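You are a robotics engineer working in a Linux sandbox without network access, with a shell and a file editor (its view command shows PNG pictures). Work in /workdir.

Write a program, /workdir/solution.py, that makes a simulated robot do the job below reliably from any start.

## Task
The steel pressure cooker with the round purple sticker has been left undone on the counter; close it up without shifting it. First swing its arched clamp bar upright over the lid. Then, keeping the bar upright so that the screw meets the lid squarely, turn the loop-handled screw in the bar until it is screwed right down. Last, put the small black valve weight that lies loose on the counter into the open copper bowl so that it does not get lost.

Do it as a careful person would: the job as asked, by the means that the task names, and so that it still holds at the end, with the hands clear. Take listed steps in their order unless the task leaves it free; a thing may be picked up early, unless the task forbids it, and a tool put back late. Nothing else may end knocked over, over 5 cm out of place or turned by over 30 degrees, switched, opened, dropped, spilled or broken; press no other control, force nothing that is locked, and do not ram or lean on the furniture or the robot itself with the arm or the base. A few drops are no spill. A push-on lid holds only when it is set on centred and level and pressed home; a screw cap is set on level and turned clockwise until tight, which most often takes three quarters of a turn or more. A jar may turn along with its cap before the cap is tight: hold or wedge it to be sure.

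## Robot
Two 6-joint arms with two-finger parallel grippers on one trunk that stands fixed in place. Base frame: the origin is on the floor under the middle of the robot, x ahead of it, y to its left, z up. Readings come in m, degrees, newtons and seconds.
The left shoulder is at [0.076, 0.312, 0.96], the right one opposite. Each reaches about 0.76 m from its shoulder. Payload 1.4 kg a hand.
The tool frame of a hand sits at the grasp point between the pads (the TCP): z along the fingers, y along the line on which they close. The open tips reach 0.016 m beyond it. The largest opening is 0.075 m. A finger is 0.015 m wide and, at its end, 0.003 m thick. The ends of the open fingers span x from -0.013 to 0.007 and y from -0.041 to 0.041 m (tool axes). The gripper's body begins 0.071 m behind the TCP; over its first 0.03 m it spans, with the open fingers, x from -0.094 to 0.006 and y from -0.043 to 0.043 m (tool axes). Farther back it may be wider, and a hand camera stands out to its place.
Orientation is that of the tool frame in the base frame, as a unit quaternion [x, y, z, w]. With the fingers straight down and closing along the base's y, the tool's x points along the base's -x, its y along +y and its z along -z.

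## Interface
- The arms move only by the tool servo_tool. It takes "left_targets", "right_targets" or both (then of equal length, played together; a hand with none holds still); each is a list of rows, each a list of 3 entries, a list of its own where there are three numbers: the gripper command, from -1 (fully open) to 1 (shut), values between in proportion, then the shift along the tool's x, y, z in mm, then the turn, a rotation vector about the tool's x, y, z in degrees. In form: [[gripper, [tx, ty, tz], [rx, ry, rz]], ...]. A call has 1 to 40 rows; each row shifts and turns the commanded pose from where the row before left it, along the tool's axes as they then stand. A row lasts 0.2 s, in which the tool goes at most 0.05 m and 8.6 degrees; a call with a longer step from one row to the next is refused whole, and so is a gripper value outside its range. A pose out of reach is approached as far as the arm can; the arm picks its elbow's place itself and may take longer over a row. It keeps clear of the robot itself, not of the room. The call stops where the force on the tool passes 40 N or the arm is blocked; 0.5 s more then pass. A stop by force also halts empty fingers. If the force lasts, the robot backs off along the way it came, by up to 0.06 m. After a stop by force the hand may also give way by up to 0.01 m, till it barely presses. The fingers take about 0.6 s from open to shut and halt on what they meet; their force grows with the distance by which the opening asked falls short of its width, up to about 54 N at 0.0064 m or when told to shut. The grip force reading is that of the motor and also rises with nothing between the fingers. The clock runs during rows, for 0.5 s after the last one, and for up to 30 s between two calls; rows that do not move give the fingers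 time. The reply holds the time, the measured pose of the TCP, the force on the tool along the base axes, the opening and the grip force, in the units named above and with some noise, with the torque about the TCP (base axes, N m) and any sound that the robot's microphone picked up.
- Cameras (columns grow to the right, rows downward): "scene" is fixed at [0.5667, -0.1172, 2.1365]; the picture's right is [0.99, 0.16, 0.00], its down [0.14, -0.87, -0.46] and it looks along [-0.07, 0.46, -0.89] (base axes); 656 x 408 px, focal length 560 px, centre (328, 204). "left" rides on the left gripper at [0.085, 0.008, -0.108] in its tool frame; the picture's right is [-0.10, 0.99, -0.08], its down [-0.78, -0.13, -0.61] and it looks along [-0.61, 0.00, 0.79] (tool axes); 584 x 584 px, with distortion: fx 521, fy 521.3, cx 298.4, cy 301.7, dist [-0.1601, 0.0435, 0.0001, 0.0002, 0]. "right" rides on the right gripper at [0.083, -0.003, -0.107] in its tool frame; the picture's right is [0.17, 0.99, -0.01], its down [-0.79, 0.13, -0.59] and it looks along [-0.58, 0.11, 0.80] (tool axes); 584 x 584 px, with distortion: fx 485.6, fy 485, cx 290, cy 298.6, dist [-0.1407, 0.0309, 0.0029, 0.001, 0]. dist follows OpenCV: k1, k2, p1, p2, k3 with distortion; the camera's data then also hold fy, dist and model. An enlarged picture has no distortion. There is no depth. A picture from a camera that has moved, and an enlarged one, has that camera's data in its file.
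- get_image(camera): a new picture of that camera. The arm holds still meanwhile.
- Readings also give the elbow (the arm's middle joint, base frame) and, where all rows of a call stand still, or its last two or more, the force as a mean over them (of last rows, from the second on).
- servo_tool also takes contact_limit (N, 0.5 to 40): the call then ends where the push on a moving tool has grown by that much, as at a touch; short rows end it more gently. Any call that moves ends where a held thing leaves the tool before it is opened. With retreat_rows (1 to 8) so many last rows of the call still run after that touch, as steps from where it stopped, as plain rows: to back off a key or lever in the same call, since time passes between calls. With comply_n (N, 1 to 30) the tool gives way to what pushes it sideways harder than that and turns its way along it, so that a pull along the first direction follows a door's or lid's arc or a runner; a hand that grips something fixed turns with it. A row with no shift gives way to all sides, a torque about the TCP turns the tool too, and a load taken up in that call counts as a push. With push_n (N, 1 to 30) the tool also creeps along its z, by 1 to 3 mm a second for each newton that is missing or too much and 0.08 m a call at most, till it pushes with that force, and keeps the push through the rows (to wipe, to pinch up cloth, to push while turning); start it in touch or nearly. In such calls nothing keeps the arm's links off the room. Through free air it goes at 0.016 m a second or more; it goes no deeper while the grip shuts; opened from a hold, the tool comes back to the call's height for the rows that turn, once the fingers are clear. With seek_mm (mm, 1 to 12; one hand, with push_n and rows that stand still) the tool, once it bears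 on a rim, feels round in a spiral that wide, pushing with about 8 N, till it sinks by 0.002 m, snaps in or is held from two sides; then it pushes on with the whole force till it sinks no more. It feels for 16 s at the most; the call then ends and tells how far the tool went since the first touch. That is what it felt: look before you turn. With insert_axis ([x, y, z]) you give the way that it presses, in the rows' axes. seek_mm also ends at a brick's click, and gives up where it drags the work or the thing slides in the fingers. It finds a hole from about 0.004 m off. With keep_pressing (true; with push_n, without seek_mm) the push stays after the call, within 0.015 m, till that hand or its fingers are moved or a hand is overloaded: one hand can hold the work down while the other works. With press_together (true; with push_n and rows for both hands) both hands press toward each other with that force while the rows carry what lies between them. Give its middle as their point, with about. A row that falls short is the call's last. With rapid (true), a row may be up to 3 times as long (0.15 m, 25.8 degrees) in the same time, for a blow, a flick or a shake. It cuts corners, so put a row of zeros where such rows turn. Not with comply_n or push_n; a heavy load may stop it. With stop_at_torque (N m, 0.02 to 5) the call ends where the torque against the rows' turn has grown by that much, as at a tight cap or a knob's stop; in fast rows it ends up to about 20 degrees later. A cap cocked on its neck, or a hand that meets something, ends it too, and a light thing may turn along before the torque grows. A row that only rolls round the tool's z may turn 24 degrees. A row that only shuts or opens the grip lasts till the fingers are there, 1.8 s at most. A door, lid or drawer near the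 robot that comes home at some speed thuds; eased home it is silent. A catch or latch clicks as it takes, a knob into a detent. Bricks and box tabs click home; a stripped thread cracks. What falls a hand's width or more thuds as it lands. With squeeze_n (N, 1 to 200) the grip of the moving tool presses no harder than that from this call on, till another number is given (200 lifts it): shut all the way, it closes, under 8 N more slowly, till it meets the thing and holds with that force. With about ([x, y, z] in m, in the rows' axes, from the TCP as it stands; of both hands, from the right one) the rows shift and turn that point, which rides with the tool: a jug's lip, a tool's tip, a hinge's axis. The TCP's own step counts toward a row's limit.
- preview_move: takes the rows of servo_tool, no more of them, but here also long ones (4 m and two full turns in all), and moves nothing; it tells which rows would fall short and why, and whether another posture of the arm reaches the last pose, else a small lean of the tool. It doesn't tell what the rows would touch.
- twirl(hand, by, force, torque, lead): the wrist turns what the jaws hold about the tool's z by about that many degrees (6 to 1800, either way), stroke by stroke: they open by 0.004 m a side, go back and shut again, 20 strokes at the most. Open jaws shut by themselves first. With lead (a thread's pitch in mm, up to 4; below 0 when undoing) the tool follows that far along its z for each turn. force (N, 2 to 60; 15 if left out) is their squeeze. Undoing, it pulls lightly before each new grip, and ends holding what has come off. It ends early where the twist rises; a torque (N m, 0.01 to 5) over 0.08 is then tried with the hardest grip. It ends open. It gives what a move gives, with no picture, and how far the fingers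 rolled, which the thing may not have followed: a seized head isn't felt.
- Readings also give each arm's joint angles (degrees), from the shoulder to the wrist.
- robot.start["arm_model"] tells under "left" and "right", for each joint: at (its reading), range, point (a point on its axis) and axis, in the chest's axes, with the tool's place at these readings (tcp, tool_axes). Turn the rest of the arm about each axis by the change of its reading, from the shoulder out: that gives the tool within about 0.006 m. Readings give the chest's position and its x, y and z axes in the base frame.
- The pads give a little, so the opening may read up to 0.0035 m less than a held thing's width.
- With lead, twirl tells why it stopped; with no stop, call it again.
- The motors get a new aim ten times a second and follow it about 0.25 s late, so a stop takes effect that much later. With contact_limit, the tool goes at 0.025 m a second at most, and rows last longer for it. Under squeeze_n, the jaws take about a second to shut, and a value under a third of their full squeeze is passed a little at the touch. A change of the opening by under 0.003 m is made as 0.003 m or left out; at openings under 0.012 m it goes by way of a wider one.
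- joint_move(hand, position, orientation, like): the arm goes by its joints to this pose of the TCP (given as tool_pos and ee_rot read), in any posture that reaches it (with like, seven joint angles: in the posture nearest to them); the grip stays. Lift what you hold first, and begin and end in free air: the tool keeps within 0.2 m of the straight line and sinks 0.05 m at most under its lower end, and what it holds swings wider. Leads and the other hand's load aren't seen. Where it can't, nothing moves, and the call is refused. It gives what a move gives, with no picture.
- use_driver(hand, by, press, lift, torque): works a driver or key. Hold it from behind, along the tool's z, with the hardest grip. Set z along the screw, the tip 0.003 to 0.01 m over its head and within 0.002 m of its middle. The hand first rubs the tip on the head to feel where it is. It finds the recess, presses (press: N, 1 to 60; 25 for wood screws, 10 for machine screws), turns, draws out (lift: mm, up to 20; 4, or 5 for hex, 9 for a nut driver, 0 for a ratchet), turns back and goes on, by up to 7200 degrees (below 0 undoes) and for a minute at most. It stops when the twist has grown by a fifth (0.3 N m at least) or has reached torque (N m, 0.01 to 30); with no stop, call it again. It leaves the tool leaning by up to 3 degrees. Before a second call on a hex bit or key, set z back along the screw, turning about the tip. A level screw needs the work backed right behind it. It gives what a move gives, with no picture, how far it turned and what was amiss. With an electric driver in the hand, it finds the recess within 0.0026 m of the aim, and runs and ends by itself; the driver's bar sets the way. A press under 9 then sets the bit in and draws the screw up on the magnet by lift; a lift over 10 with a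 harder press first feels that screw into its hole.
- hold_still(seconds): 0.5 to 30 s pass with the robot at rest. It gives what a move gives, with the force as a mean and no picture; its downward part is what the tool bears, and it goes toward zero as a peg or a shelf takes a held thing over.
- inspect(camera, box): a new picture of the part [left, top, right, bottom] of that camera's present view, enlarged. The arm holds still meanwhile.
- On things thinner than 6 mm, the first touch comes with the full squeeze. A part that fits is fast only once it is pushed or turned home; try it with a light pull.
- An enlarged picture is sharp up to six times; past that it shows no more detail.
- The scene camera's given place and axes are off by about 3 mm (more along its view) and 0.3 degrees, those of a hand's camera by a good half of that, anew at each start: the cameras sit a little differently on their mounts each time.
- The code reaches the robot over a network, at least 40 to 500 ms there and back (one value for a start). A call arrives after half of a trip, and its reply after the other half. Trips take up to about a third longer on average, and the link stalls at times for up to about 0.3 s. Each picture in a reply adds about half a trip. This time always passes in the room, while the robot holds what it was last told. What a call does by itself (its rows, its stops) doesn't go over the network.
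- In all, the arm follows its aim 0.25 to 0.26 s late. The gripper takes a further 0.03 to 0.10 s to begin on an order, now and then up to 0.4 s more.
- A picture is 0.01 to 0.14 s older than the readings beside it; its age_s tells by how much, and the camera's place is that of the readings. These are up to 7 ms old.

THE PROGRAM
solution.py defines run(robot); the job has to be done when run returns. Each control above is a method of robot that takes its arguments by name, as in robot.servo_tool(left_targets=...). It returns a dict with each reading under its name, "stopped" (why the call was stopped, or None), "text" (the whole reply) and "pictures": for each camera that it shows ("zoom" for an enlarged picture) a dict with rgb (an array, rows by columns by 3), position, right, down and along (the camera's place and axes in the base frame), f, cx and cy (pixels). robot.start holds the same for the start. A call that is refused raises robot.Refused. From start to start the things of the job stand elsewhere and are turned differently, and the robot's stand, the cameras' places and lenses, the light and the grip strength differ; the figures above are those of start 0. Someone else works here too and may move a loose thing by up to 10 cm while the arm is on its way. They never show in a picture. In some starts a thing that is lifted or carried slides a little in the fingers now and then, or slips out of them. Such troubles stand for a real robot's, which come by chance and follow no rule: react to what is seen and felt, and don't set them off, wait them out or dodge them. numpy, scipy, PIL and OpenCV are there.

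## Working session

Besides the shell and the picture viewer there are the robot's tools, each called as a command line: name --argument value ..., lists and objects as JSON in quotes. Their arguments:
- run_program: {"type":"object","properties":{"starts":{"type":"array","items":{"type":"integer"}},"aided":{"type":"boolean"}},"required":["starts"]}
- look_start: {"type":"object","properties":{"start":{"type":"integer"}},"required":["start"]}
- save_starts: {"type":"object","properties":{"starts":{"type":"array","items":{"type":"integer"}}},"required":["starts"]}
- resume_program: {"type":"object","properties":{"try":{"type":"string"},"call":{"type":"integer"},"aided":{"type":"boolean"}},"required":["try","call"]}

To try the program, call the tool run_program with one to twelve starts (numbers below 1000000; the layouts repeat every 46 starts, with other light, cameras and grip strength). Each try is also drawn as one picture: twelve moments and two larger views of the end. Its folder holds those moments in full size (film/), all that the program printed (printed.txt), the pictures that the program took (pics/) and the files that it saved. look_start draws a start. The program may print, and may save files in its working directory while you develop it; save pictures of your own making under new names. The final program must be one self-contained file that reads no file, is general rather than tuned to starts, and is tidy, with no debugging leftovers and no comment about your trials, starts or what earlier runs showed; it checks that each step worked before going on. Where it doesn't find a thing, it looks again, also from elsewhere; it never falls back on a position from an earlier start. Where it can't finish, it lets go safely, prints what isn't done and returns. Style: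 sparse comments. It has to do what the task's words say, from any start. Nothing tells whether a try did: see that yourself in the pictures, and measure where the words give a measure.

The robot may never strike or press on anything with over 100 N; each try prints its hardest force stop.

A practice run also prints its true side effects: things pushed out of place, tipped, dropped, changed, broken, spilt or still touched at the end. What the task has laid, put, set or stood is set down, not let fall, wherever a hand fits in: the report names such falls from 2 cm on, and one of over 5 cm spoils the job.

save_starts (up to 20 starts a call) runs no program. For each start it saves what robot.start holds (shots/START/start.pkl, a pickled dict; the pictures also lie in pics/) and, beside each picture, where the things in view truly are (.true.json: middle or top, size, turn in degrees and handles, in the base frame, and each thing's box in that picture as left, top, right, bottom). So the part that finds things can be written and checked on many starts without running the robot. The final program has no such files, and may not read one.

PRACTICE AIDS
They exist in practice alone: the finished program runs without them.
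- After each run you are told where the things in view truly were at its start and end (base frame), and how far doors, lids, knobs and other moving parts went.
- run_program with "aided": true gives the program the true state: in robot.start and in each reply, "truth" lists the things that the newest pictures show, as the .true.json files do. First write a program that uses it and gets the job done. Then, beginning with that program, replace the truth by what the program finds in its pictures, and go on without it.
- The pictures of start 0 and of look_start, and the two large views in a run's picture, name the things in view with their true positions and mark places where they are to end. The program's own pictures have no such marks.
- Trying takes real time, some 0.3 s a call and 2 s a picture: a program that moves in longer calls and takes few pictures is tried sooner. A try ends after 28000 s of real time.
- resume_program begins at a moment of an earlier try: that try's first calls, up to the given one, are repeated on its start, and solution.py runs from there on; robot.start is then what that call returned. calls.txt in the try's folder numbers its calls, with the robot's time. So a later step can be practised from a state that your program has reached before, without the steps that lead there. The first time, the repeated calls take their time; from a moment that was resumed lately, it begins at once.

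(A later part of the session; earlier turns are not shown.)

```bash
cd /workdir/dev; cat src/g_job*
```

```text
# ---------------------------------------------------------------- the job

UPRIGHT = 11
SHUT, NEARLY_SHUT = 4, 13
ATTEMPTS = 7
LOOKOUTS = [(swing, -45, 110, 68, 90, roll) for roll in (90, -90) for swing in (0, 35, -35)]


def came_to_stop(looks):
    """Whether the loop stays at its seat under a further push, or the pot begins to go along with it."""
    near = [cooker for cooker in looks if cooker.unscrewed < NEARLY_SHUT]
    if len(near) < 2 or near[-1] is not looks[-1]:
        return False
    if near[-1].unscrewed < SHUT and any(cooker.unscrewed < SHUT for cooker in near[:-1]):
        return True
    return near[-2].loop - near[-1].loop < 2 and (length(near[-1].hinge - near[0].hinge) > 0.002
                                                  or near[0].yaw - near[-1].yaw > 2)


class Job:
    def __init__(self, robot):
        self.robot = robot
        self.arms = {side: Arm(robot, side) for side in SIDES}
        self.pictures = dict(robot.start["pictures"])
        self.cooker = self.bowl = self.busy = None
        self.evidence, self.lifted = Counter(), False

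    # ---- looking

    def view_of(self, camera, picture):
        if camera in self.arms:
            arm = self.arms[camera]
            view, hidden = View.of(picture, arm.reading[0]), hand_parts(arm.reading, arm.gap)[:3]
        else:
            view, hidden = View.of(picture), [part for arm in self.arms.values() for part in hand_parts(arm.pose, 0)[2:]]
        for part in hidden:
            view.hide(part)
        return view

    def look(self, camera):
        self.pictures[camera] = self.robot.get_image(camera=camera)["pictures"][camera]
        return self.view_of(camera, self.pictures[camera])

    def zoom(self, camera, middle, radius):
        box = box_around(self.pictures[camera], middle, radius)
        return self.view_of(camera, self.robot.inspect(camera=camera, box=box)["pictures"]["zoom"])

    def align(self, arm, model, least=0.3):
        """Learn the hand's error from its view of a known thing. Gives that view, or None if the thing isn't there."""
        view = self.look(arm.side)
        error = hand_error(model, view, arm.error, arm.doubt * ERROR_SPREAD)
        if support(model, view, error) < least:
            return None
        arm.error, arm.doubt = error, 0.4
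        return view

    def search(self, spot, name):
        """Look with the fixed camera, then again with the arms elsewhere, and through the hands' cameras."""
        self.withdraw()
        found = spot("scene")
        for arm, posture in product(self.arms.values(), LOOKOUTS):
            if found:
                break
            arm.take(posture)
            found = spot("scene") or self.cooker and self.spot_by_hand(arm, spot)
            arm.take([0, *FOLDED])
        if not found:
            raise Failed(f"the {name} is not in sight")
        return found

    def spot_by_hand(self, arm, spot):
        found = spot(arm.side)
        if found:
            view = self.align(arm, self.cooker) or self.look(arm.side)
            x, y, _ = view.on_level(view.project(found.middle), found.middle[2], arm.error)
            return found._replace(x=x, y=y)
        return None

    def spot_cooker(self, camera):
        if camera != "scene":
            return None
        known = [self.cooker] if self.cooker else []
        for guess in known + cooker_guesses(self.look(camera))[:3]:
            view = self.zoom(camera, guess.point(0.06, guess.tilt), 0.16)
            cooker = measured(guess, view)
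            if support(cooker, view) > 0.45:
                return cooker.facing(known[0].yaw if known else 180)
        return None

    def spot_bowl(self, camera):
        for guess in bowl_guesses(self.look(camera), self.cooker)[:3]:
            view = self.zoom(camera, guess.middle, 0.12)
            bowl = best_fit([guess], BOWL_SPREAD, view, 10)
            if bowl_likeness(bowl, view) > 0.35:
                return bowl
        return None

    def spot_weight(self, camera):
        for guess in weight_guesses(self.look(camera), self.cooker)[:4]:
            view = self.zoom(camera, guess.middle, 0.09)
            weight = best_fit(weight_poses(guess), WEIGHT_SPREAD, view, 14, 20)
            if is_weight(weight, view):
                return weight
        return None

    def weight_in_bowl(self):
        level = Weight(*self.bowl[:4])
        top = self.zoom("scene", self.bowl.middle, 0.12).from_above(level.middle, (0.08, 0.08), 0.0015)
        return any(black > 0.18 and length(spot.middle - level.middle) < 0.045 for black, spot in black_spots(top, level))

    def watch(self, arm=None):
        """Bring the cooker's state up to date, and with it the error of the hand that is near it."""
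        view = self.zoom("scene", self.cooker.point(0.08, self.cooker.tilt), 0.145)
        cooker = posed(self.cooker, view)
        if support(cooker, view) < 0.2:
            raise Failed("the cooker is not where it was")
        if arm:
            close = self.align(arm, self.seated(cooker), 0.25)
            if close is None:
                raise Failed("the hand's camera does not see the screw")
            self.count_turns(cooker, *spindle_lift(cooker, close, arm.error))
            cooker, arm.error = refine(self.seated(cooker), COOKER_SPREAD._replace(lift=0), [view, close],
                                       arm.error, arm.doubt * ERROR_SPREAD, arm.error)
            if arm.gap < 2 * PUSH_GAP:
                arm.error = arm.error + np.r_[fingertip_shift(Fingertips(arm.pose, arm.gap), view), 0, 0, 0]
        self.cooker = self.seated(cooker)

    def seated(self, cooker):
        return cooker.seated_at(max(cooker.seats, key=lambda seat: self.evidence[seat]))

    def count_turns(self, cooker, lift, clarity):
        """The screw's lift tells the half turns that are left; each look adds to the evidence for them."""
        for seat in cooker.seats:
            fit = np.exp(-((cooker.seated_at(seat).lift - lift) / 0.0015)**2)
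            self.evidence[seat] += clarity * (fit - self.evidence[seat]) * 0.7

    # ---- moving

    def room(self, arm, pose):
        hand = pose[0] + hand_points(arm.gap)[::3] @ pose[1].T
        return min(self.cooker.clearance(hand), self.cooker.clearance(arm_points(arm.side, pose)) - 0.035,
                   self.bowl.headroom(hand, 0) if self.bowl else hand[:, 2].min() - self.cooker.counter)

    def travel(self, arm, pose, room=0.06):
        """Go by the joints, along the shortest of a few routes that leaves about this much room."""
        if self.busy is not arm:
            self.withdraw()
        ends = arm.aim, arm.as_read(pose)
        first, last, *over = (solve_arm(arm.side, *nearest_pose(arm.side, *raised(end, height)))[0]
                              for height in (0, 0.09) for end in ends)
        folded = [np.r_[joints[0], FOLDED] for joints in (first, last)]
        routes = [[arm.truly(p) for p in joint_route(arm.side, [first, *out, *middle, *back, last])]
                  for out, middle, back in product(([], over[:1]), ([], folded[:1], folded), ([], over[1:]))]
        self.busy, arm.lead, arm.doubt = arm, np.zeros(3), 1.0
        arm.follow(min(routes, key=lambda route: sum(1 + shortfall(self.room(arm, p), room, room / 5)**2 for p in route)))

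    def withdraw(self):
        arm = self.busy
        if arm:
            self.travel(arm, arm.truly(place_arm(arm.side, [arm.posture[0], *FOLDED])[0]))
            self.busy = None
            arm.anchor()

    def raise_arms(self):
        for arm in self.arms.values():
            arm.take(arm.posture - [0, 20, 0, 0, 0, 0], [arm.posture[0], *FOLDED])
            arm.anchor()

    def best_arm(self, plan):
        (cost, *result), arm = min(((plan(arm), arm) for arm in self.arms.values()), key=lambda pair: pair[0][0])
        if cost > COST_LIMIT:
            raise Failed("neither arm can safely get at the work")
        return arm, *result

    # ---- the bar

    def swing_bar(self):
        planned = self.cooker
        arm, opening, pose_at = self.best_arm(lambda arm: plan_swing(arm, planned))
        arm.jaws(opening)
        self.travel(arm, backed_off(pose_at(planned, planned.tilt), STAND_OFF))
        self.watch(arm)
        home = self.cooker
        if length(home.middle - planned.middle) > 0.015:
            raise Failed("the cooker has been moved")
        try:
            for distance in (STAND_OFF, 0.055, 0.028, 0):
                arm.settle(backed_off(pose_at(home, home.tilt), distance))
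                if 0 < distance < STAND_OFF and not self.align(arm, home, 0.22):
                    raise Failed("the screw is not where it was")
            arm.jaws(0, squeeze=5)
            self.lift_bar(arm, home, pose_at)
        finally:
            arm.jaws(opening)
            arm.track([backed_off(arm.pose, distance) for distance in (0.01, 0.03, 0.06, 0.09)], 0.01)
        self.cooker = self.cooker._replace(loop=home.loop)
        self.watch()

    def lift_bar(self, arm, home, pose_at):
        """Follow the bar's arc; wherever the pot begins to slide, the hand gives way by as much."""
        aimed, give = home.tilt, np.zeros(3)
        self.watch()
        for goal in (56, 40, 22, 8, 2, 0, -1):
            seen = self.cooker
            if arm.gap < 0.004:
                raise Failed("the screw is not between the fingers")
            if seen.tilt > 15:
                give += np.clip(home.point(0.13, seen.tilt) - seen.middle, -0.007, 0.007)
            if seen.tilt > max(goal, 1.5):
                tilts = np.linspace(aimed, max(aimed - seen.tilt, -10) + goal, 5)[1:]
                poses = [raised(pose_at(home, tilt), -SINK * (1 - tilt / home.tilt)) for tilt in tilts]
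                arm.follow([(pos + give, axes) for pos, axes in poses], 0.006)
                aimed, self.cooker = tilts[-1], seen._replace(tilt=goal, loop=home.loop)
                self.watch()

    # ---- the screw

    def check_upright(self):
        if self.cooker.tilt > UPRIGHT:
            raise Failed("the bar does not stay upright")

    def turn_screw(self):
        self.check_upright()
        arm, axes = self.best_arm(lambda arm: plan_push(arm, self.cooker))
        arm.jaws(PUSH_GAP)
        self.travel(arm, raised(push_pose(self.cooker, axes, (-0.09, -0.04)), -0.025))
        self.watch(arm)
        axes, tight = plan_push(arm, self.cooker)[1], False
        for _ in range(12):
            arm.settle(push_pose(self.cooker, axes, (-0.065, -0.025)), 0.015)
            self.watch(arm)
            self.check_upright()
            if tight and self.cooker.unscrewed < NEARLY_SHUT:
                return
            tight = self.stroke(arm, axes)
        raise Failed("the screw does not go down")

    def stroke(self, arm, axes):
        """Push one end of the loop round by up to half a turn, by sight. Tells whether the screw came to its stop."""
        radius, path = PUSH_RADIUS * self.cooker.scale, self.cooker

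        def move(points, step=0.006):
            arm.track([push_pose(path, axes, point) for point in points], step)

        loop_end = (bearing(axes @ WEDGE[:, 2]) + 90 - path.yaw - path.loop + 58) % 180 - 58
        tip = loop_end - np.interp(loop_end, [-20, 30, 70], [38, 45, 32])
        entry = stroke_point(tip, radius)
        move([(-0.065, entry[1]), (-0.05, entry[1]), entry], 0.012)
        looks = []
        try:
            while not came_to_stop(looks):
                shut_at = loop_end + path.loop - self.cooker.seat
                last = shut_at + 25 if shut_at < STROKE_END + 30 else STROKE_END
                if not looks:
                    step = max(min(shut_at - 30, loop_end + 70) - tip, 1)
                elif shut_at < last:
                    step = np.clip(0.7 * min(self.cooker.unscrewed, shut_at - tip - 10), 4, 60)
                else:
                    step = 180
                goal = min(tip + step, last)
                move([stroke_point(a, radius) for a in np.linspace(tip, goal, int(abs(goal - tip) / 20) + 2)[1:]])
                self.cooker, tip = self.cooker._replace(loop=path.loop - max(goal - loop_end, 0)), goal
                if tip == last:
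                    return False
                self.watch(arm)
                self.check_upright()
                looks.append(self.cooker)
                if tip - loop_end > path.loop - self.cooker.loop + 45:
                    return False
            return True
        finally:
            arm.lead = np.zeros(3)
            clear = stroke_point(min(tip, STROKE_END) - 25, radius + 0.003)
            move([clear, (-0.065, clear[1])], 0.01)

    def close_cooker(self):
        cooker = self.search(self.spot_cooker, "cooker")
        self.evidence = Counter({min(cooker.seats, key=lambda seat: abs(seat - cooker.seat)): 0.02})
        self.cooker = self.seated(cooker)
        self.bowl = self.spot_bowl("scene")
        if self.cooker.tilt > UPRIGHT:
            self.swing_bar()
        self.turn_screw()

    # ---- the weight

    def close_in(self, arm, weight, poses):
        """Go through these poses, with a look at the weight before each step."""
        self.travel(arm, poses[0])
        for pose in poses[1:]:
            if not self.align(arm, weight):
                arm.follow(poses[:1])
                raise Failed("the weight is not where it was")
            arm.settle(pose)

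    def pull(self, arm, weight, poses):
        start, end = poses
        arm.jaws(0, squeeze=25)
        self.close_in(arm, weight, [raised(hover(start), 0.025), raised(hover(start, 0.5), 0.025),
                                    raised(start, 0.03), start])
        arm.track(between(start, end, 0.015, 8), 0.005)
        arm.follow([raised(end, 0.04)], 0.008)

    def pick(self, arm, weight, pose):
        arm.jaws(PICK_GAP)
        self.close_in(arm, weight, [hover(pose, part) for part in (1.1, 0.65, 0.3, 0)])
        arm.jaws(0, squeeze=25)
        if arm.holding:
            self.lifted = True
            arm.follow([raised(hover(pose, 0.3), 0.025)], 0.01)
        if not arm.holding:
            raise Failed("the weight is not between the fingers")

    def place(self, arm):
        """Tells whether the bowl was there to take the weight."""
        pose = plan_release(arm, self.bowl, self.cooker)[1]
        self.travel(arm, raised(backed_off(pose, 0.03), self.bowl.middle[2] + 0.045 - pose[0][2]), 0.04)
        if not self.align(arm, self.bowl):
            return False
        pose = plan_release(arm, self.bowl, self.cooker)[1]
        above = self.bowl.middle[2] + 0.03 - pose[0][2]
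        for part in (1, 0.6):
            arm.track([raised(pose, part * above)])
            if not self.align(arm, self.bowl):
                arm.follow([raised(pose, above + 0.02)])
                return False
        arm.settle(raised(pose, -0.004), 0.005)
        arm.jaws(RELEASE_GAP)
        arm.track([raised(pose, 0.01), raised(pose, above)], 0.008)
        return True

    def carry(self, arm, weight, pose):
        try:
            self.pick(arm, weight, pose)
            for _ in range(3):
                if self.place(arm):
                    return
                self.travel(arm, hover(pose), 0.04)
                self.bowl = self.spot_bowl("scene") or self.bowl
            raise Failed("the bowl is not where it was")
        finally:
            if arm.holding:
                self.travel(arm, hover(pose), 0.04)
                arm.settle(pose)
                arm.jaws(PICK_GAP)
                arm.follow([hover(pose)])

    def plan_fetch(self, arm, weight):
        release_cost, release = plan_release(arm, self.bowl, self.cooker)
        pick_cost, pose = plan_pick(arm, weight, self.bowl, self.cooker, release)
        pull_cost, poses = plan_pull(arm, weight, self.bowl, self.cooker)
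        if pull_cost < pick_cost:
            return release_cost + pull_cost, self.pull, poses
        return release_cost + pick_cost, self.carry, pose

    def stow_weight(self):
        for _ in range(4):
            self.bowl = self.search(self.spot_bowl, "bowl")
            if self.lifted and self.weight_in_bowl():
                return
            weight = self.search(self.spot_weight, "weight")
            arm, fetch, plan = self.best_arm(lambda arm: self.plan_fetch(arm, weight))
            fetch(arm, weight, plan)
        raise Failed("the weight does not show in the bowl")

    def persist(self, step):
        for _ in range(ATTEMPTS):
            try:
                step()
                return True
            except (Failed, self.robot.Refused) as trouble:
                print("Trouble:", trouble)
        return False


def run(robot):
    job = Job(robot)
    job.persist(job.raise_arms)
    if not job.persist(job.close_cooker):
        print("Not done: the cooker is not closed, and the valve weight is not in the bowl.")
    elif not job.persist(job.stow_weight):
        print("Not done: the cooker is closed, but the valve weight is not in the bowl.")
    else:
        print("Done: the cooker is closed and the valve weight is in the bowl.")
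    job.persist(job.withdraw)
```

```bash
cd /workdir/dev; cat src/e_find* src/d_model*; ls ../runs | tail -12; ls ../runs/019_start51 ../runs/019_start51/pics | tail -70
```

```text
# ---------------------------------------------------------------- finding things

WORKPLACE, WORKPLACE_SIZE = (0.58, 0.1), (0.42, 0.95)
LID_SPREAD = Cooker(0.01, 0.01, 0, 0, 0, 0, 0, 0)
COOKER_SPREAD = Cooker(0.01, 0.01, 0, 0, 4, 4, 10, 0.002)
BOWL_SPREAD = Bowl(0.01, 0.01, 0, 0, 0.02, 0.02)
WEIGHT_SPREAD = Weight(0.005, 0.005, 0, 0, 10)


def cooker_guesses(scene):
    top = scene.from_above(np.r_[WORKPLACE, 1.04], WORKPLACE_SIZE, 0.002)
    field, lid_height, guesses = top.directions(1), COUNTER_HEIGHT + HINGE_HEIGHT + LID_HEIGHT, []
    for pixel, radius, _ in top.circles(np.arange(24, 39, 0.7), 14):
        scale = radius * top.eye[2] / (top.focal * LID_RADIUS + radius * lid_height)
        x, y, _ = top.on_level(pixel, lid_height * scale)
        models = [Cooker(x, y, 0, scale, yaw, tilt, 135, 0.013) for yaw in range(0, 360, 4) for tilt in (70, 0)]
        guesses.append(best_fit(sorted(models, key=lambda m: top.agreement(field, m))[-8:],
                                Cooker(0.01, 0.01, 0, 0.04, 4, 3, 20, 0), top, 4))
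    return sorted(guesses, key=lambda model: -support(model, top))


def posed(cooker, view, leeway=18):
    """The cooker as it stands in this picture, searched for part by part near its last known place."""
    lids = [Lid(*cooker)._replace(x=cooker.x + x, y=cooker.y + y) for x, y in product((-0.008, 0, 0.008), repeat=2)]
    lid, field = best_fit(lids, LID_SPREAD, view, 12, 9), view.directions(2)
    yokes = [Yoke(*lid)._replace(yaw=lid.yaw + more, tilt=tilt)
             for more in range(-leeway, leeway + 1, 2) for tilt in range(0, 72, 2)]
    yokes = view.likeliest(field, yokes, 8, lambda a, b: abs(a.yaw - b.yaw) + abs(a.tilt - b.tilt) > 7)
    models = [Cooker(*yoke)._replace(loop=yoke.loop + more) for yoke in yokes for more in range(-90, 90, 4)]
    models = view.likeliest(field, models, 8, lambda a, b: length(np.subtract(a, b)) > 9)
    fits = [refine(model, COOKER_SPREAD, [view])[0] for model in models + [Cooker(*lid)]]
    return max(fits, key=lambda fit: support(fit, view) - 0.003 * abs(fit.yaw - cooker.yaw))


def measured(guess, view):
    """Like posed, but the cooker's size and the screw's lift are found as well."""
    spread = COOKER_SPREAD._replace(scale=0.03, lift=0.003)
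    fits = [best_fit([cooker._replace(scale=cooker.scale + more) for more in np.arange(-0.03, 0.031, 0.01)], spread, view, 12)
            for cooker in (guess, posed(guess, view))]
    cooker = posed(max(fits, key=lambda fit: support(fit, view)), view)
    return best_fit([cooker._replace(lift=lift) for lift in np.arange(0, 0.016, 0.002)], spread, view, 0)


def spindle_lift(cooker, view, error):
    """The screw's lift, from the length of dark spindle between the bar and the loop, and how clearly that shows."""
    heights, axis = np.arange(0.11, 0.175, 0.0004), cooker.frame(cooker.tilt)[:, 2]
    aside = unit(np.cross(axis, cooker.middle - view.eye))
    strip = [view.at(view.rgb, view.project(cooker.point(heights[:, None], cooker.tilt) + offset * aside, error))
             for offset in np.linspace(-0.0025, 0.0025, 11)]
    steps = 5 * gaussian_filter1d(np.log(np.mean(strip, -1) + 15).mean(0), 1.5, order=1)
    options = [(np.sqrt(max(-steps[low], 0) * max(steps[high], 0)) - abs(steps[low + 6:high - 5]).max(),
                heights[high] - heights[low] - BARE_SPINDLE)
               for low in np.flatnonzero(abs(heights - CROWN_HEIGHT) < 0.006) for high in range(low + 34, low + 90)]
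    clarity, lift = max(options)
    return lift, np.clip(clarity, 0, 0.5)


def fingertip_shift(fingers, view):
    """The shift to where the fixed camera shows the fingertips, if they are plainly not where they should be."""
    field, tip = view.directions(1.5), fingers.pose[0] + fingers.pose[1] @ TIP
    (near, _), (far, shift) = (view.best_shift(field, fingers, None, reach) for reach in (4, 28))
    if far < max(1.7 * near, 0.45 * view.trace(fingers)[2].sum(), 27):
        return np.zeros(3)
    return view.on_level(view.project(tip) + shift, tip[2]) - tip


def bowl_guesses(scene, cooker):
    level = Bowl(*WORKPLACE, cooker.counter, cooker.scale)
    top = scene.from_above(level.middle, WORKPLACE_SIZE, 0.002)
    guesses = []
    for pixel, _, _ in top.circles(cooker.scale * np.array([28, 29, 30]), 25):
        x, y, _ = top.on_level(pixel, level.middle[2])
        guesses.append(refine(level._replace(x=x, y=y), BOWL_SPREAD, [top])[0])
    return sorted(guesses, key=lambda bowl: -bowl_likeness(bowl, top))


def bowl_likeness(bowl, view):
    wall = np.vstack([ring(bowl.middle, r * bowl.scale)[0] for r in (0.02, 0.035, 0.05)])
    red, green, blue = np.log(view.at(view.rgb, view.project(wall)) + 10.0).T
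    return support(bowl, view) * np.clip(np.median(red - green) / 0.4, 0, 1)


def colours_around(view, middle, radii):
    return np.array([view.at(view.rgb, view.project(ring(middle, radius)[0])) for radius in radii], float)


def hue(colours):
    tones = np.log(colours + 15)
    return tones - tones.mean(-1, keepdims=True)


def warmth(colours):
    return np.maximum(np.float32(colours[..., 0]) - colours[..., 2], 0) + 5


def darkness(weight, view):
    """How much darker than the ground the head's flank is; glare may make its top look bright."""
    light = np.log(colours_around(view, weight.head, weight.scale * np.r_[0.007:0.0115:0.0005, 0.018]).max(-1) + 15)
    return np.median(light[-1]) - np.percentile(light[:-1].min(0), 60)


def blackness(weight, view):
    """From 0 to 1: how plainly a dark, colourless thing lies here, with wood or copper around it."""
    inside, around = (colours_around(view, weight.middle, weight.scale * np.linspace(first, first + 0.006, 7))
                      for first in (0.002, 0.016))
    cold = 1 - np.percentile(warmth(inside), 70) / np.percentile(warmth(around), 30)
    dark = 1 - (np.percentile(inside[..., 0], 15) + 5) / (np.median(around[..., 0]) + 5)
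    return max(cold, 0) * np.clip(2 * dark, 0, 1)


def black_spots(top, level):
    warm = warmth(top.rgb)
    lack = cv2.medianBlur(np.uint8(warm.clip(0, 255)), 31) / cv2.GaussianBlur(warm, (0, 0), 3.5)
    rows, columns = np.nonzero((lack == cv2.dilate(lack, np.ones((11, 11)))) & (lack > 1.25))
    spots = [level.moved_to(top.on_level(pixel, level.middle[2])) for pixel in columns + 1j * rows]
    return [(blackness(spot, top), spot) for spot in spots]


def weight_guesses(view, cooker):
    """Round or black spots of the weight's size with the counter's colour all around, likeliest first."""
    level = Weight(*WORKPLACE, cooker.counter, cooker.scale)
    top = view.from_above(level.head, WORKPLACE_SIZE, 0.0015)
    spots = [(0.7 * black, spot) for black, spot in black_spots(top, level)]
    for pixel, _, roundness in top.circles(cooker.scale * np.array([5.8, 6.5, 7.2]), 150):
        spot = level.moved_to(top.on_level(pixel, level.head[2]))
        spots.append((roundness * (0.5 + np.clip(darkness(spot, top), 0, 0.5)), spot))
    wood = np.median(hue(colours_around(view, cooker.point(-HINGE_HEIGHT), (0.13, 0.15, 0.17))), (0, 1))

    def likeness(score, spot):
        ground = hue(colours_around(top, spot.head, (0.018, 0.024, 0.03)))
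        return score * np.exp(-(length(ground - wood) / 0.2)**2).mean()

    kept = []
    for score, spot in sorted(((likeness(score, spot), spot) for score, spot in spots), reverse=True):
        in_reach = min(length(spot.middle - arm_root(side)) for side in SIDES) < 0.8
        if (score > 0.15 and in_reach and view.at(view.clear, view.project(spot.middle))
                and all(length(spot.middle - other.middle) > 0.015 for other in kept)):
            kept.append(spot)
    return kept


def is_weight(weight, view):
    return support(weight, view) * min(max(darkness(weight, view), blackness(weight, view)), 0.7) > 0.36


def weight_poses(weight):
    return [weight._replace(yaw=yaw, lean=lean) for yaw, lean in [(0, 0), (0, 180), *product(range(0, 360, 20), [80])]]


# ---------------------------------------------------------------- the cooker's shape
# Lengths are in m at scale 1, from the middle of the hinge, with the screw right down.

BAR = [(0, 0.1136, 0.012, 0.0106), (0.02, 0.1091, 0.0111, 0.0096), (0.04, 0.1002, 0.0093, 0.0084),
       (0.06, 0.0888, 0.0075, 0.0065), (0.082, 0.0728, 0.0061, 0.0052)]
STRAP = [(0.0862, -0.012, 0.0017, 0.0078), (0.0867, 0.081, 0.0017, 0.0078)]
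LOOP = [(0.009, 0.1436), (0.0184, 0.1435), (0.032, 0.146), (0.0406, 0.1531), (0.0406, 0.161), (0.0356, 0.1689),
        (0.0248, 0.173), (0.012, 0.1721), (0, 0.1717)]
ROD_RADIUS, LID_RADIUS, LID_HEIGHT, CUP_RADIUS, CUP_HEIGHT = 0.0045, 0.0619, 0.0521, 0.0109, 0.0713
LOOP_HEIGHT, BOSS_HEIGHT, HINGE_HEIGHT, COUNTER_HEIGHT = 0.158, 0.144, 0.0924, 0.9
BOWL_WALL = resample([(-0.048, 0.043), (-0.034, 0.0515), (-0.018, 0.0545), (-0.004, 0.056)], 0.002)
CROWN_HEIGHT, BARE_SPINDLE, THREAD_PITCH, SHUT_ANGLE = 0.124, 0.0156, 0.00496, 8


def mirrored(rods):
    return np.r_[rods, rods * [1, -1, 1, 1, 1, 1, -1, 1]]


YOKE_RODS = mirrored(np.r_[rod(BAR)[1:], rod(STRAP, 0.006)])
SCREW_RODS = mirrored(rod([(y, z, ROD_RADIUS, ROD_RADIUS) for y, z in LOOP], 0.0028))


class Cooker(NamedTuple):
    """The bar tilts toward yaw; the loop is turned anticlockwise from the bar and lifted by the thread."""
    x: float
    y: float
    rise: float
    scale: float
    yaw: float
    tilt: float
    loop: float
    lift: float

    @property
    def hinge(self):
        return np.array([self.x, self.y, self.counter + HINGE_HEIGHT * self.scale])

    @property
    def counter(self):
        return COUNTER_HEIGHT * self.scale + self.rise

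    @property
    def middle(self):
        return self.point(0.13, self.tilt)

    def frame(self, tilt):
        return turn(UP, self.yaw) @ turn(Y, tilt)

    def point(self, height, tilt=0):
        return self.hinge + self.scale * height * self.frame(tilt)[:, 2]

    @property
    def unscrewed(self):
        return 360 * self.lift / THREAD_PITCH

    @property
    def seat(self):
        """The loop's angle once the screw is down."""
        return self.loop - self.unscrewed

    @property
    def seats(self):
        """The seats that go with the loop's angle, half a turn apart, the nearest first."""
        return [SHUT_ANGLE + 180 * (int((self.loop + 22 - SHUT_ANGLE) // 180) - more) for more in range(9)]

    def seated_at(self, seat):
        return self._replace(lift=(self.loop - seat) * THREAD_PITCH / 360)

    def facing(self, yaw):
        """An upright bar looks the same from both sides."""
        if self.tilt < 3 and abs(wrap(self.yaw - yaw)) > 90:
            return self._replace(yaw=self.yaw + 180, tilt=-self.tilt)
        return self

    def pot_clearance(self, points):
        local = (points - self.hinge) / self.scale
        radius, height = length(local[:, :2]), local[:, 2]
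        return self.scale * np.maximum(radius - np.interp(height, [0, 0.04], [0.08, 0.064]),
                                       height - np.interp(radius, [0.04, 0.064], [0.085, 0.055])).min()

    def clearance(self, points):
        local = (points - self.hinge) @ self.frame(self.tilt) / self.scale
        loop = (SCREW_RODS[::3, :3] + self.lift * UP) @ turn(UP, -self.loop)
        return min(self.pot_clearance(points), cdist(local, np.r_[YOKE_RODS[::2, :3], loop]).min() - 0.01)

    def lid_outline(self, eye):
        rim, tangents, _ = ring(self.point(LID_HEIGHT), LID_RADIUS * self.scale, 70)
        facing = np.sum(unit(eye - rim) * (UP + 0.5 * np.cross(tangents, UP)), axis=1) > 0
        return joined((rim, tangents, facing), ring(self.point(CUP_HEIGHT), CUP_RADIUS * self.scale, 14))

    def yoke_outline(self, eye):
        heights = np.r_[np.linspace(0.127, 0.136 + self.lift, 9), np.linspace(0.083, 0.097, 5)]
        spindle = np.array([(0, 0, z, ROD_RADIUS, ROD_RADIUS, 0, 0, 1) for z in heights])
        return rod_outline(np.r_[spindle, YOKE_RODS], self.hinge, self.frame(self.tilt), self.scale, eye)

    def outline(self, eye):
        frame = self.frame(self.tilt) @ turn(UP, self.loop)
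        return joined(rod_outline(SCREW_RODS, self.point(self.lift, self.tilt), frame, self.scale, eye),
                      self.yoke_outline(eye), self.lid_outline(eye))


class Lid(Cooker):
    outline = Cooker.lid_outline


class Yoke(Cooker):
    outline = Cooker.yoke_outline


class Fingertips(NamedTuple):
    pose: tuple
    gap: float

    def outline(self, eye):
        local = np.array([point for point in finger_points(self.gap) if point[2] > -0.022])
        points = self.pose[0] + local @ self.pose[1].T
        hull = ConvexHull((points - eye)[:, :2] / (points - eye)[:, 2:]).vertices
        rows = resample(np.c_[points, local[:, 2]][np.r_[hull, hull[0]]], 0.001)
        return rows[:, :3], unit(np.gradient(rows[:, :3], axis=0)), rows[:, 3] > -0.015


def through_disc(points, eye, middle, radius):
    crossing = points + (eye - points) * ((middle[2] - points[:, 2]) / (eye[2] - points[:, 2]))[:, None]
    return length(crossing - middle) < radius


class Weight(NamedTuple):
    """A stem with a wider head; it leans toward yaw when it has fallen over."""
    x: float
    y: float
    floor: float
    scale: float
    yaw: float = 0.0
    lean: float = 0.0

    @property
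    def middle(self):
        return np.array([self.x, self.y, self.floor + 0.0095 * self.scale])

    @property
    def frame(self):
        return turn(UP, self.yaw) @ turn(Y, self.lean)

    @property
    def head(self):
        return self.middle + 0.0065 * self.scale * self.frame[:, 2]

    def moved_to(self, place):
        return self._replace(x=place[0], y=place[1])

    def outline(self, eye):
        eye, parts = (eye - self.middle) @ self.frame / self.scale, []
        for height, radius, slope in ((0.0095, 0.0088, 0.3), (0.0035, 0.0105, 0.3), (-0.0095, 0.0077, 0)):
            points, tangents, _ = ring(height * UP, radius, 32)
            on_flank = np.sum((eye - points) * (np.cross(tangents, UP) + slope * UP), axis=1) > 0
            parts.append((points, tangents, on_flank | ((eye[2] > height) == (height > 0.009))))
        aside = 0.0077 * unit(np.cross(UP, eye))
        stem = np.array([height * UP + sign * aside for height in np.linspace(-0.0085, 0.0015, 7) for sign in (1, -1)])
        points, tangents, facing = joined(*parts, (stem, np.tile(UP, (14, 1)), np.ones(14, bool)))
        hidden = (points[:, 2] < 0.003) & (eye[2] > 0.004) & through_disc(points, eye, 0.0035 * UP, 0.0105)
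        return self.middle + self.scale * points @ self.frame.T, tangents @ self.frame.T, facing & ~hidden


class Bowl(NamedTuple):
    """The rim is a little oval, by stretch along x and by shear along the diagonal."""
    x: float
    y: float
    floor: float
    scale: float
    stretch: float = 0.0
    shear: float = 0.0

    @property
    def middle(self):
        return np.array([self.x, self.y, self.floor + 0.049 * self.scale])

    def headroom(self, points, margin):
        """How far these points may sink before they come within margin of the bowl or the counter."""
        radii = self.scale * np.array([0.039, 0.048, 0.055, 0.06, 0.061]) + margin * np.array([-1, -1, -1, 1, 1])
        heights = self.scale * np.interp(length((points - self.middle)[:, :2]), radii, [0.002, 0.016, 0.05, 0.05, 0])
        return (points[:, 2] - self.floor - heights - margin).min()

    def wall_outline(self, eye, side):
        depths, radii = self.scale * BOWL_WALL.T
        view = eye - self.middle
        cosine = (radii + np.gradient(radii, depths) * (view[2] - depths)) / length(view[:2])
        around = bearing(view) + side * np.degrees(np.arccos(cosine.clip(-1, 1)))
        points = self.middle + depths[:, None] * UP + radii[:, None] * heading(around)
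        return points, unit(np.gradient(points, axis=0)), abs(cosine) < 0.9

    def outline(self, eye):
        rim, tangents, _ = ring(self.middle, 0.058 * self.scale, 90)
        near = np.sum((eye - rim) * (rim - self.middle), axis=1) > 0
        base, along, _ = ring(self.middle - 0.047 * self.scale * UP, 0.0415 * self.scale, 60)
        above = eye[2] > self.middle[2]
        points, tangents, facing = joined((rim, tangents, near | above), self.wall_outline(eye, 1), self.wall_outline(eye, -1),
                                          (base, along, above & through_disc(base, eye, self.middle, 0.054 * self.scale)))
        oval = np.array([[self.stretch, self.shear, 0], [self.shear, -self.stretch, 0], [0, 0, 0]])
        return points + (points - self.middle) @ oval, tangents, facing


018_start45
018_start51
019_start11
019_start12
019_start13
019_start18
019_start21
019_start24
019_start25
019_start3
019_start51
019_start8
647_right.json
647_right.png
648_zoom.json
648_zoom.png
649_zoom.json
649_zoom.png
650_zoom.json
650_zoom.png
651_zoom.json
651_zoom.png
654_scene.json
654_scene.png
655_zoom.json
655_zoom.png
656_zoom.json
656_zoom.png
657_zoom.json
657_zoom.png
658_zoom.json
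658_zoom.png
659_right.json
659_right.png
660_zoom.json
660_zoom.png
661_zoom.json
661_zoom.png
662_zoom.json
662_zoom.png
663_zoom.json
663_zoom.png
666_scene.json
666_scene.png
667_zoom.json
667_zoom.png
668_zoom.json
668_zoom.png
669_zoom.json
669_zoom.png
670_zoom.json
670_zoom.png
671_right.json
671_right.png
672_zoom.json
672_zoom.png
673_zoom.json
673_zoom.png
674_zoom.json
674_zoom.png
675_zoom.json
675_zoom.png
678_scene.json
678_scene.png
679_zoom.json
679_zoom.png
680_zoom.json
680_zoom.png
681_zoom.json
681_zoom.png
682_zoom.json
682_zoom.png
683_right.json
683_right.png
684_zoom.json
684_zoom.png
685_zoom.json
685_zoom.png
686_zoom.json
686_zoom.png
687_zoom.json
687_zoom.png
```

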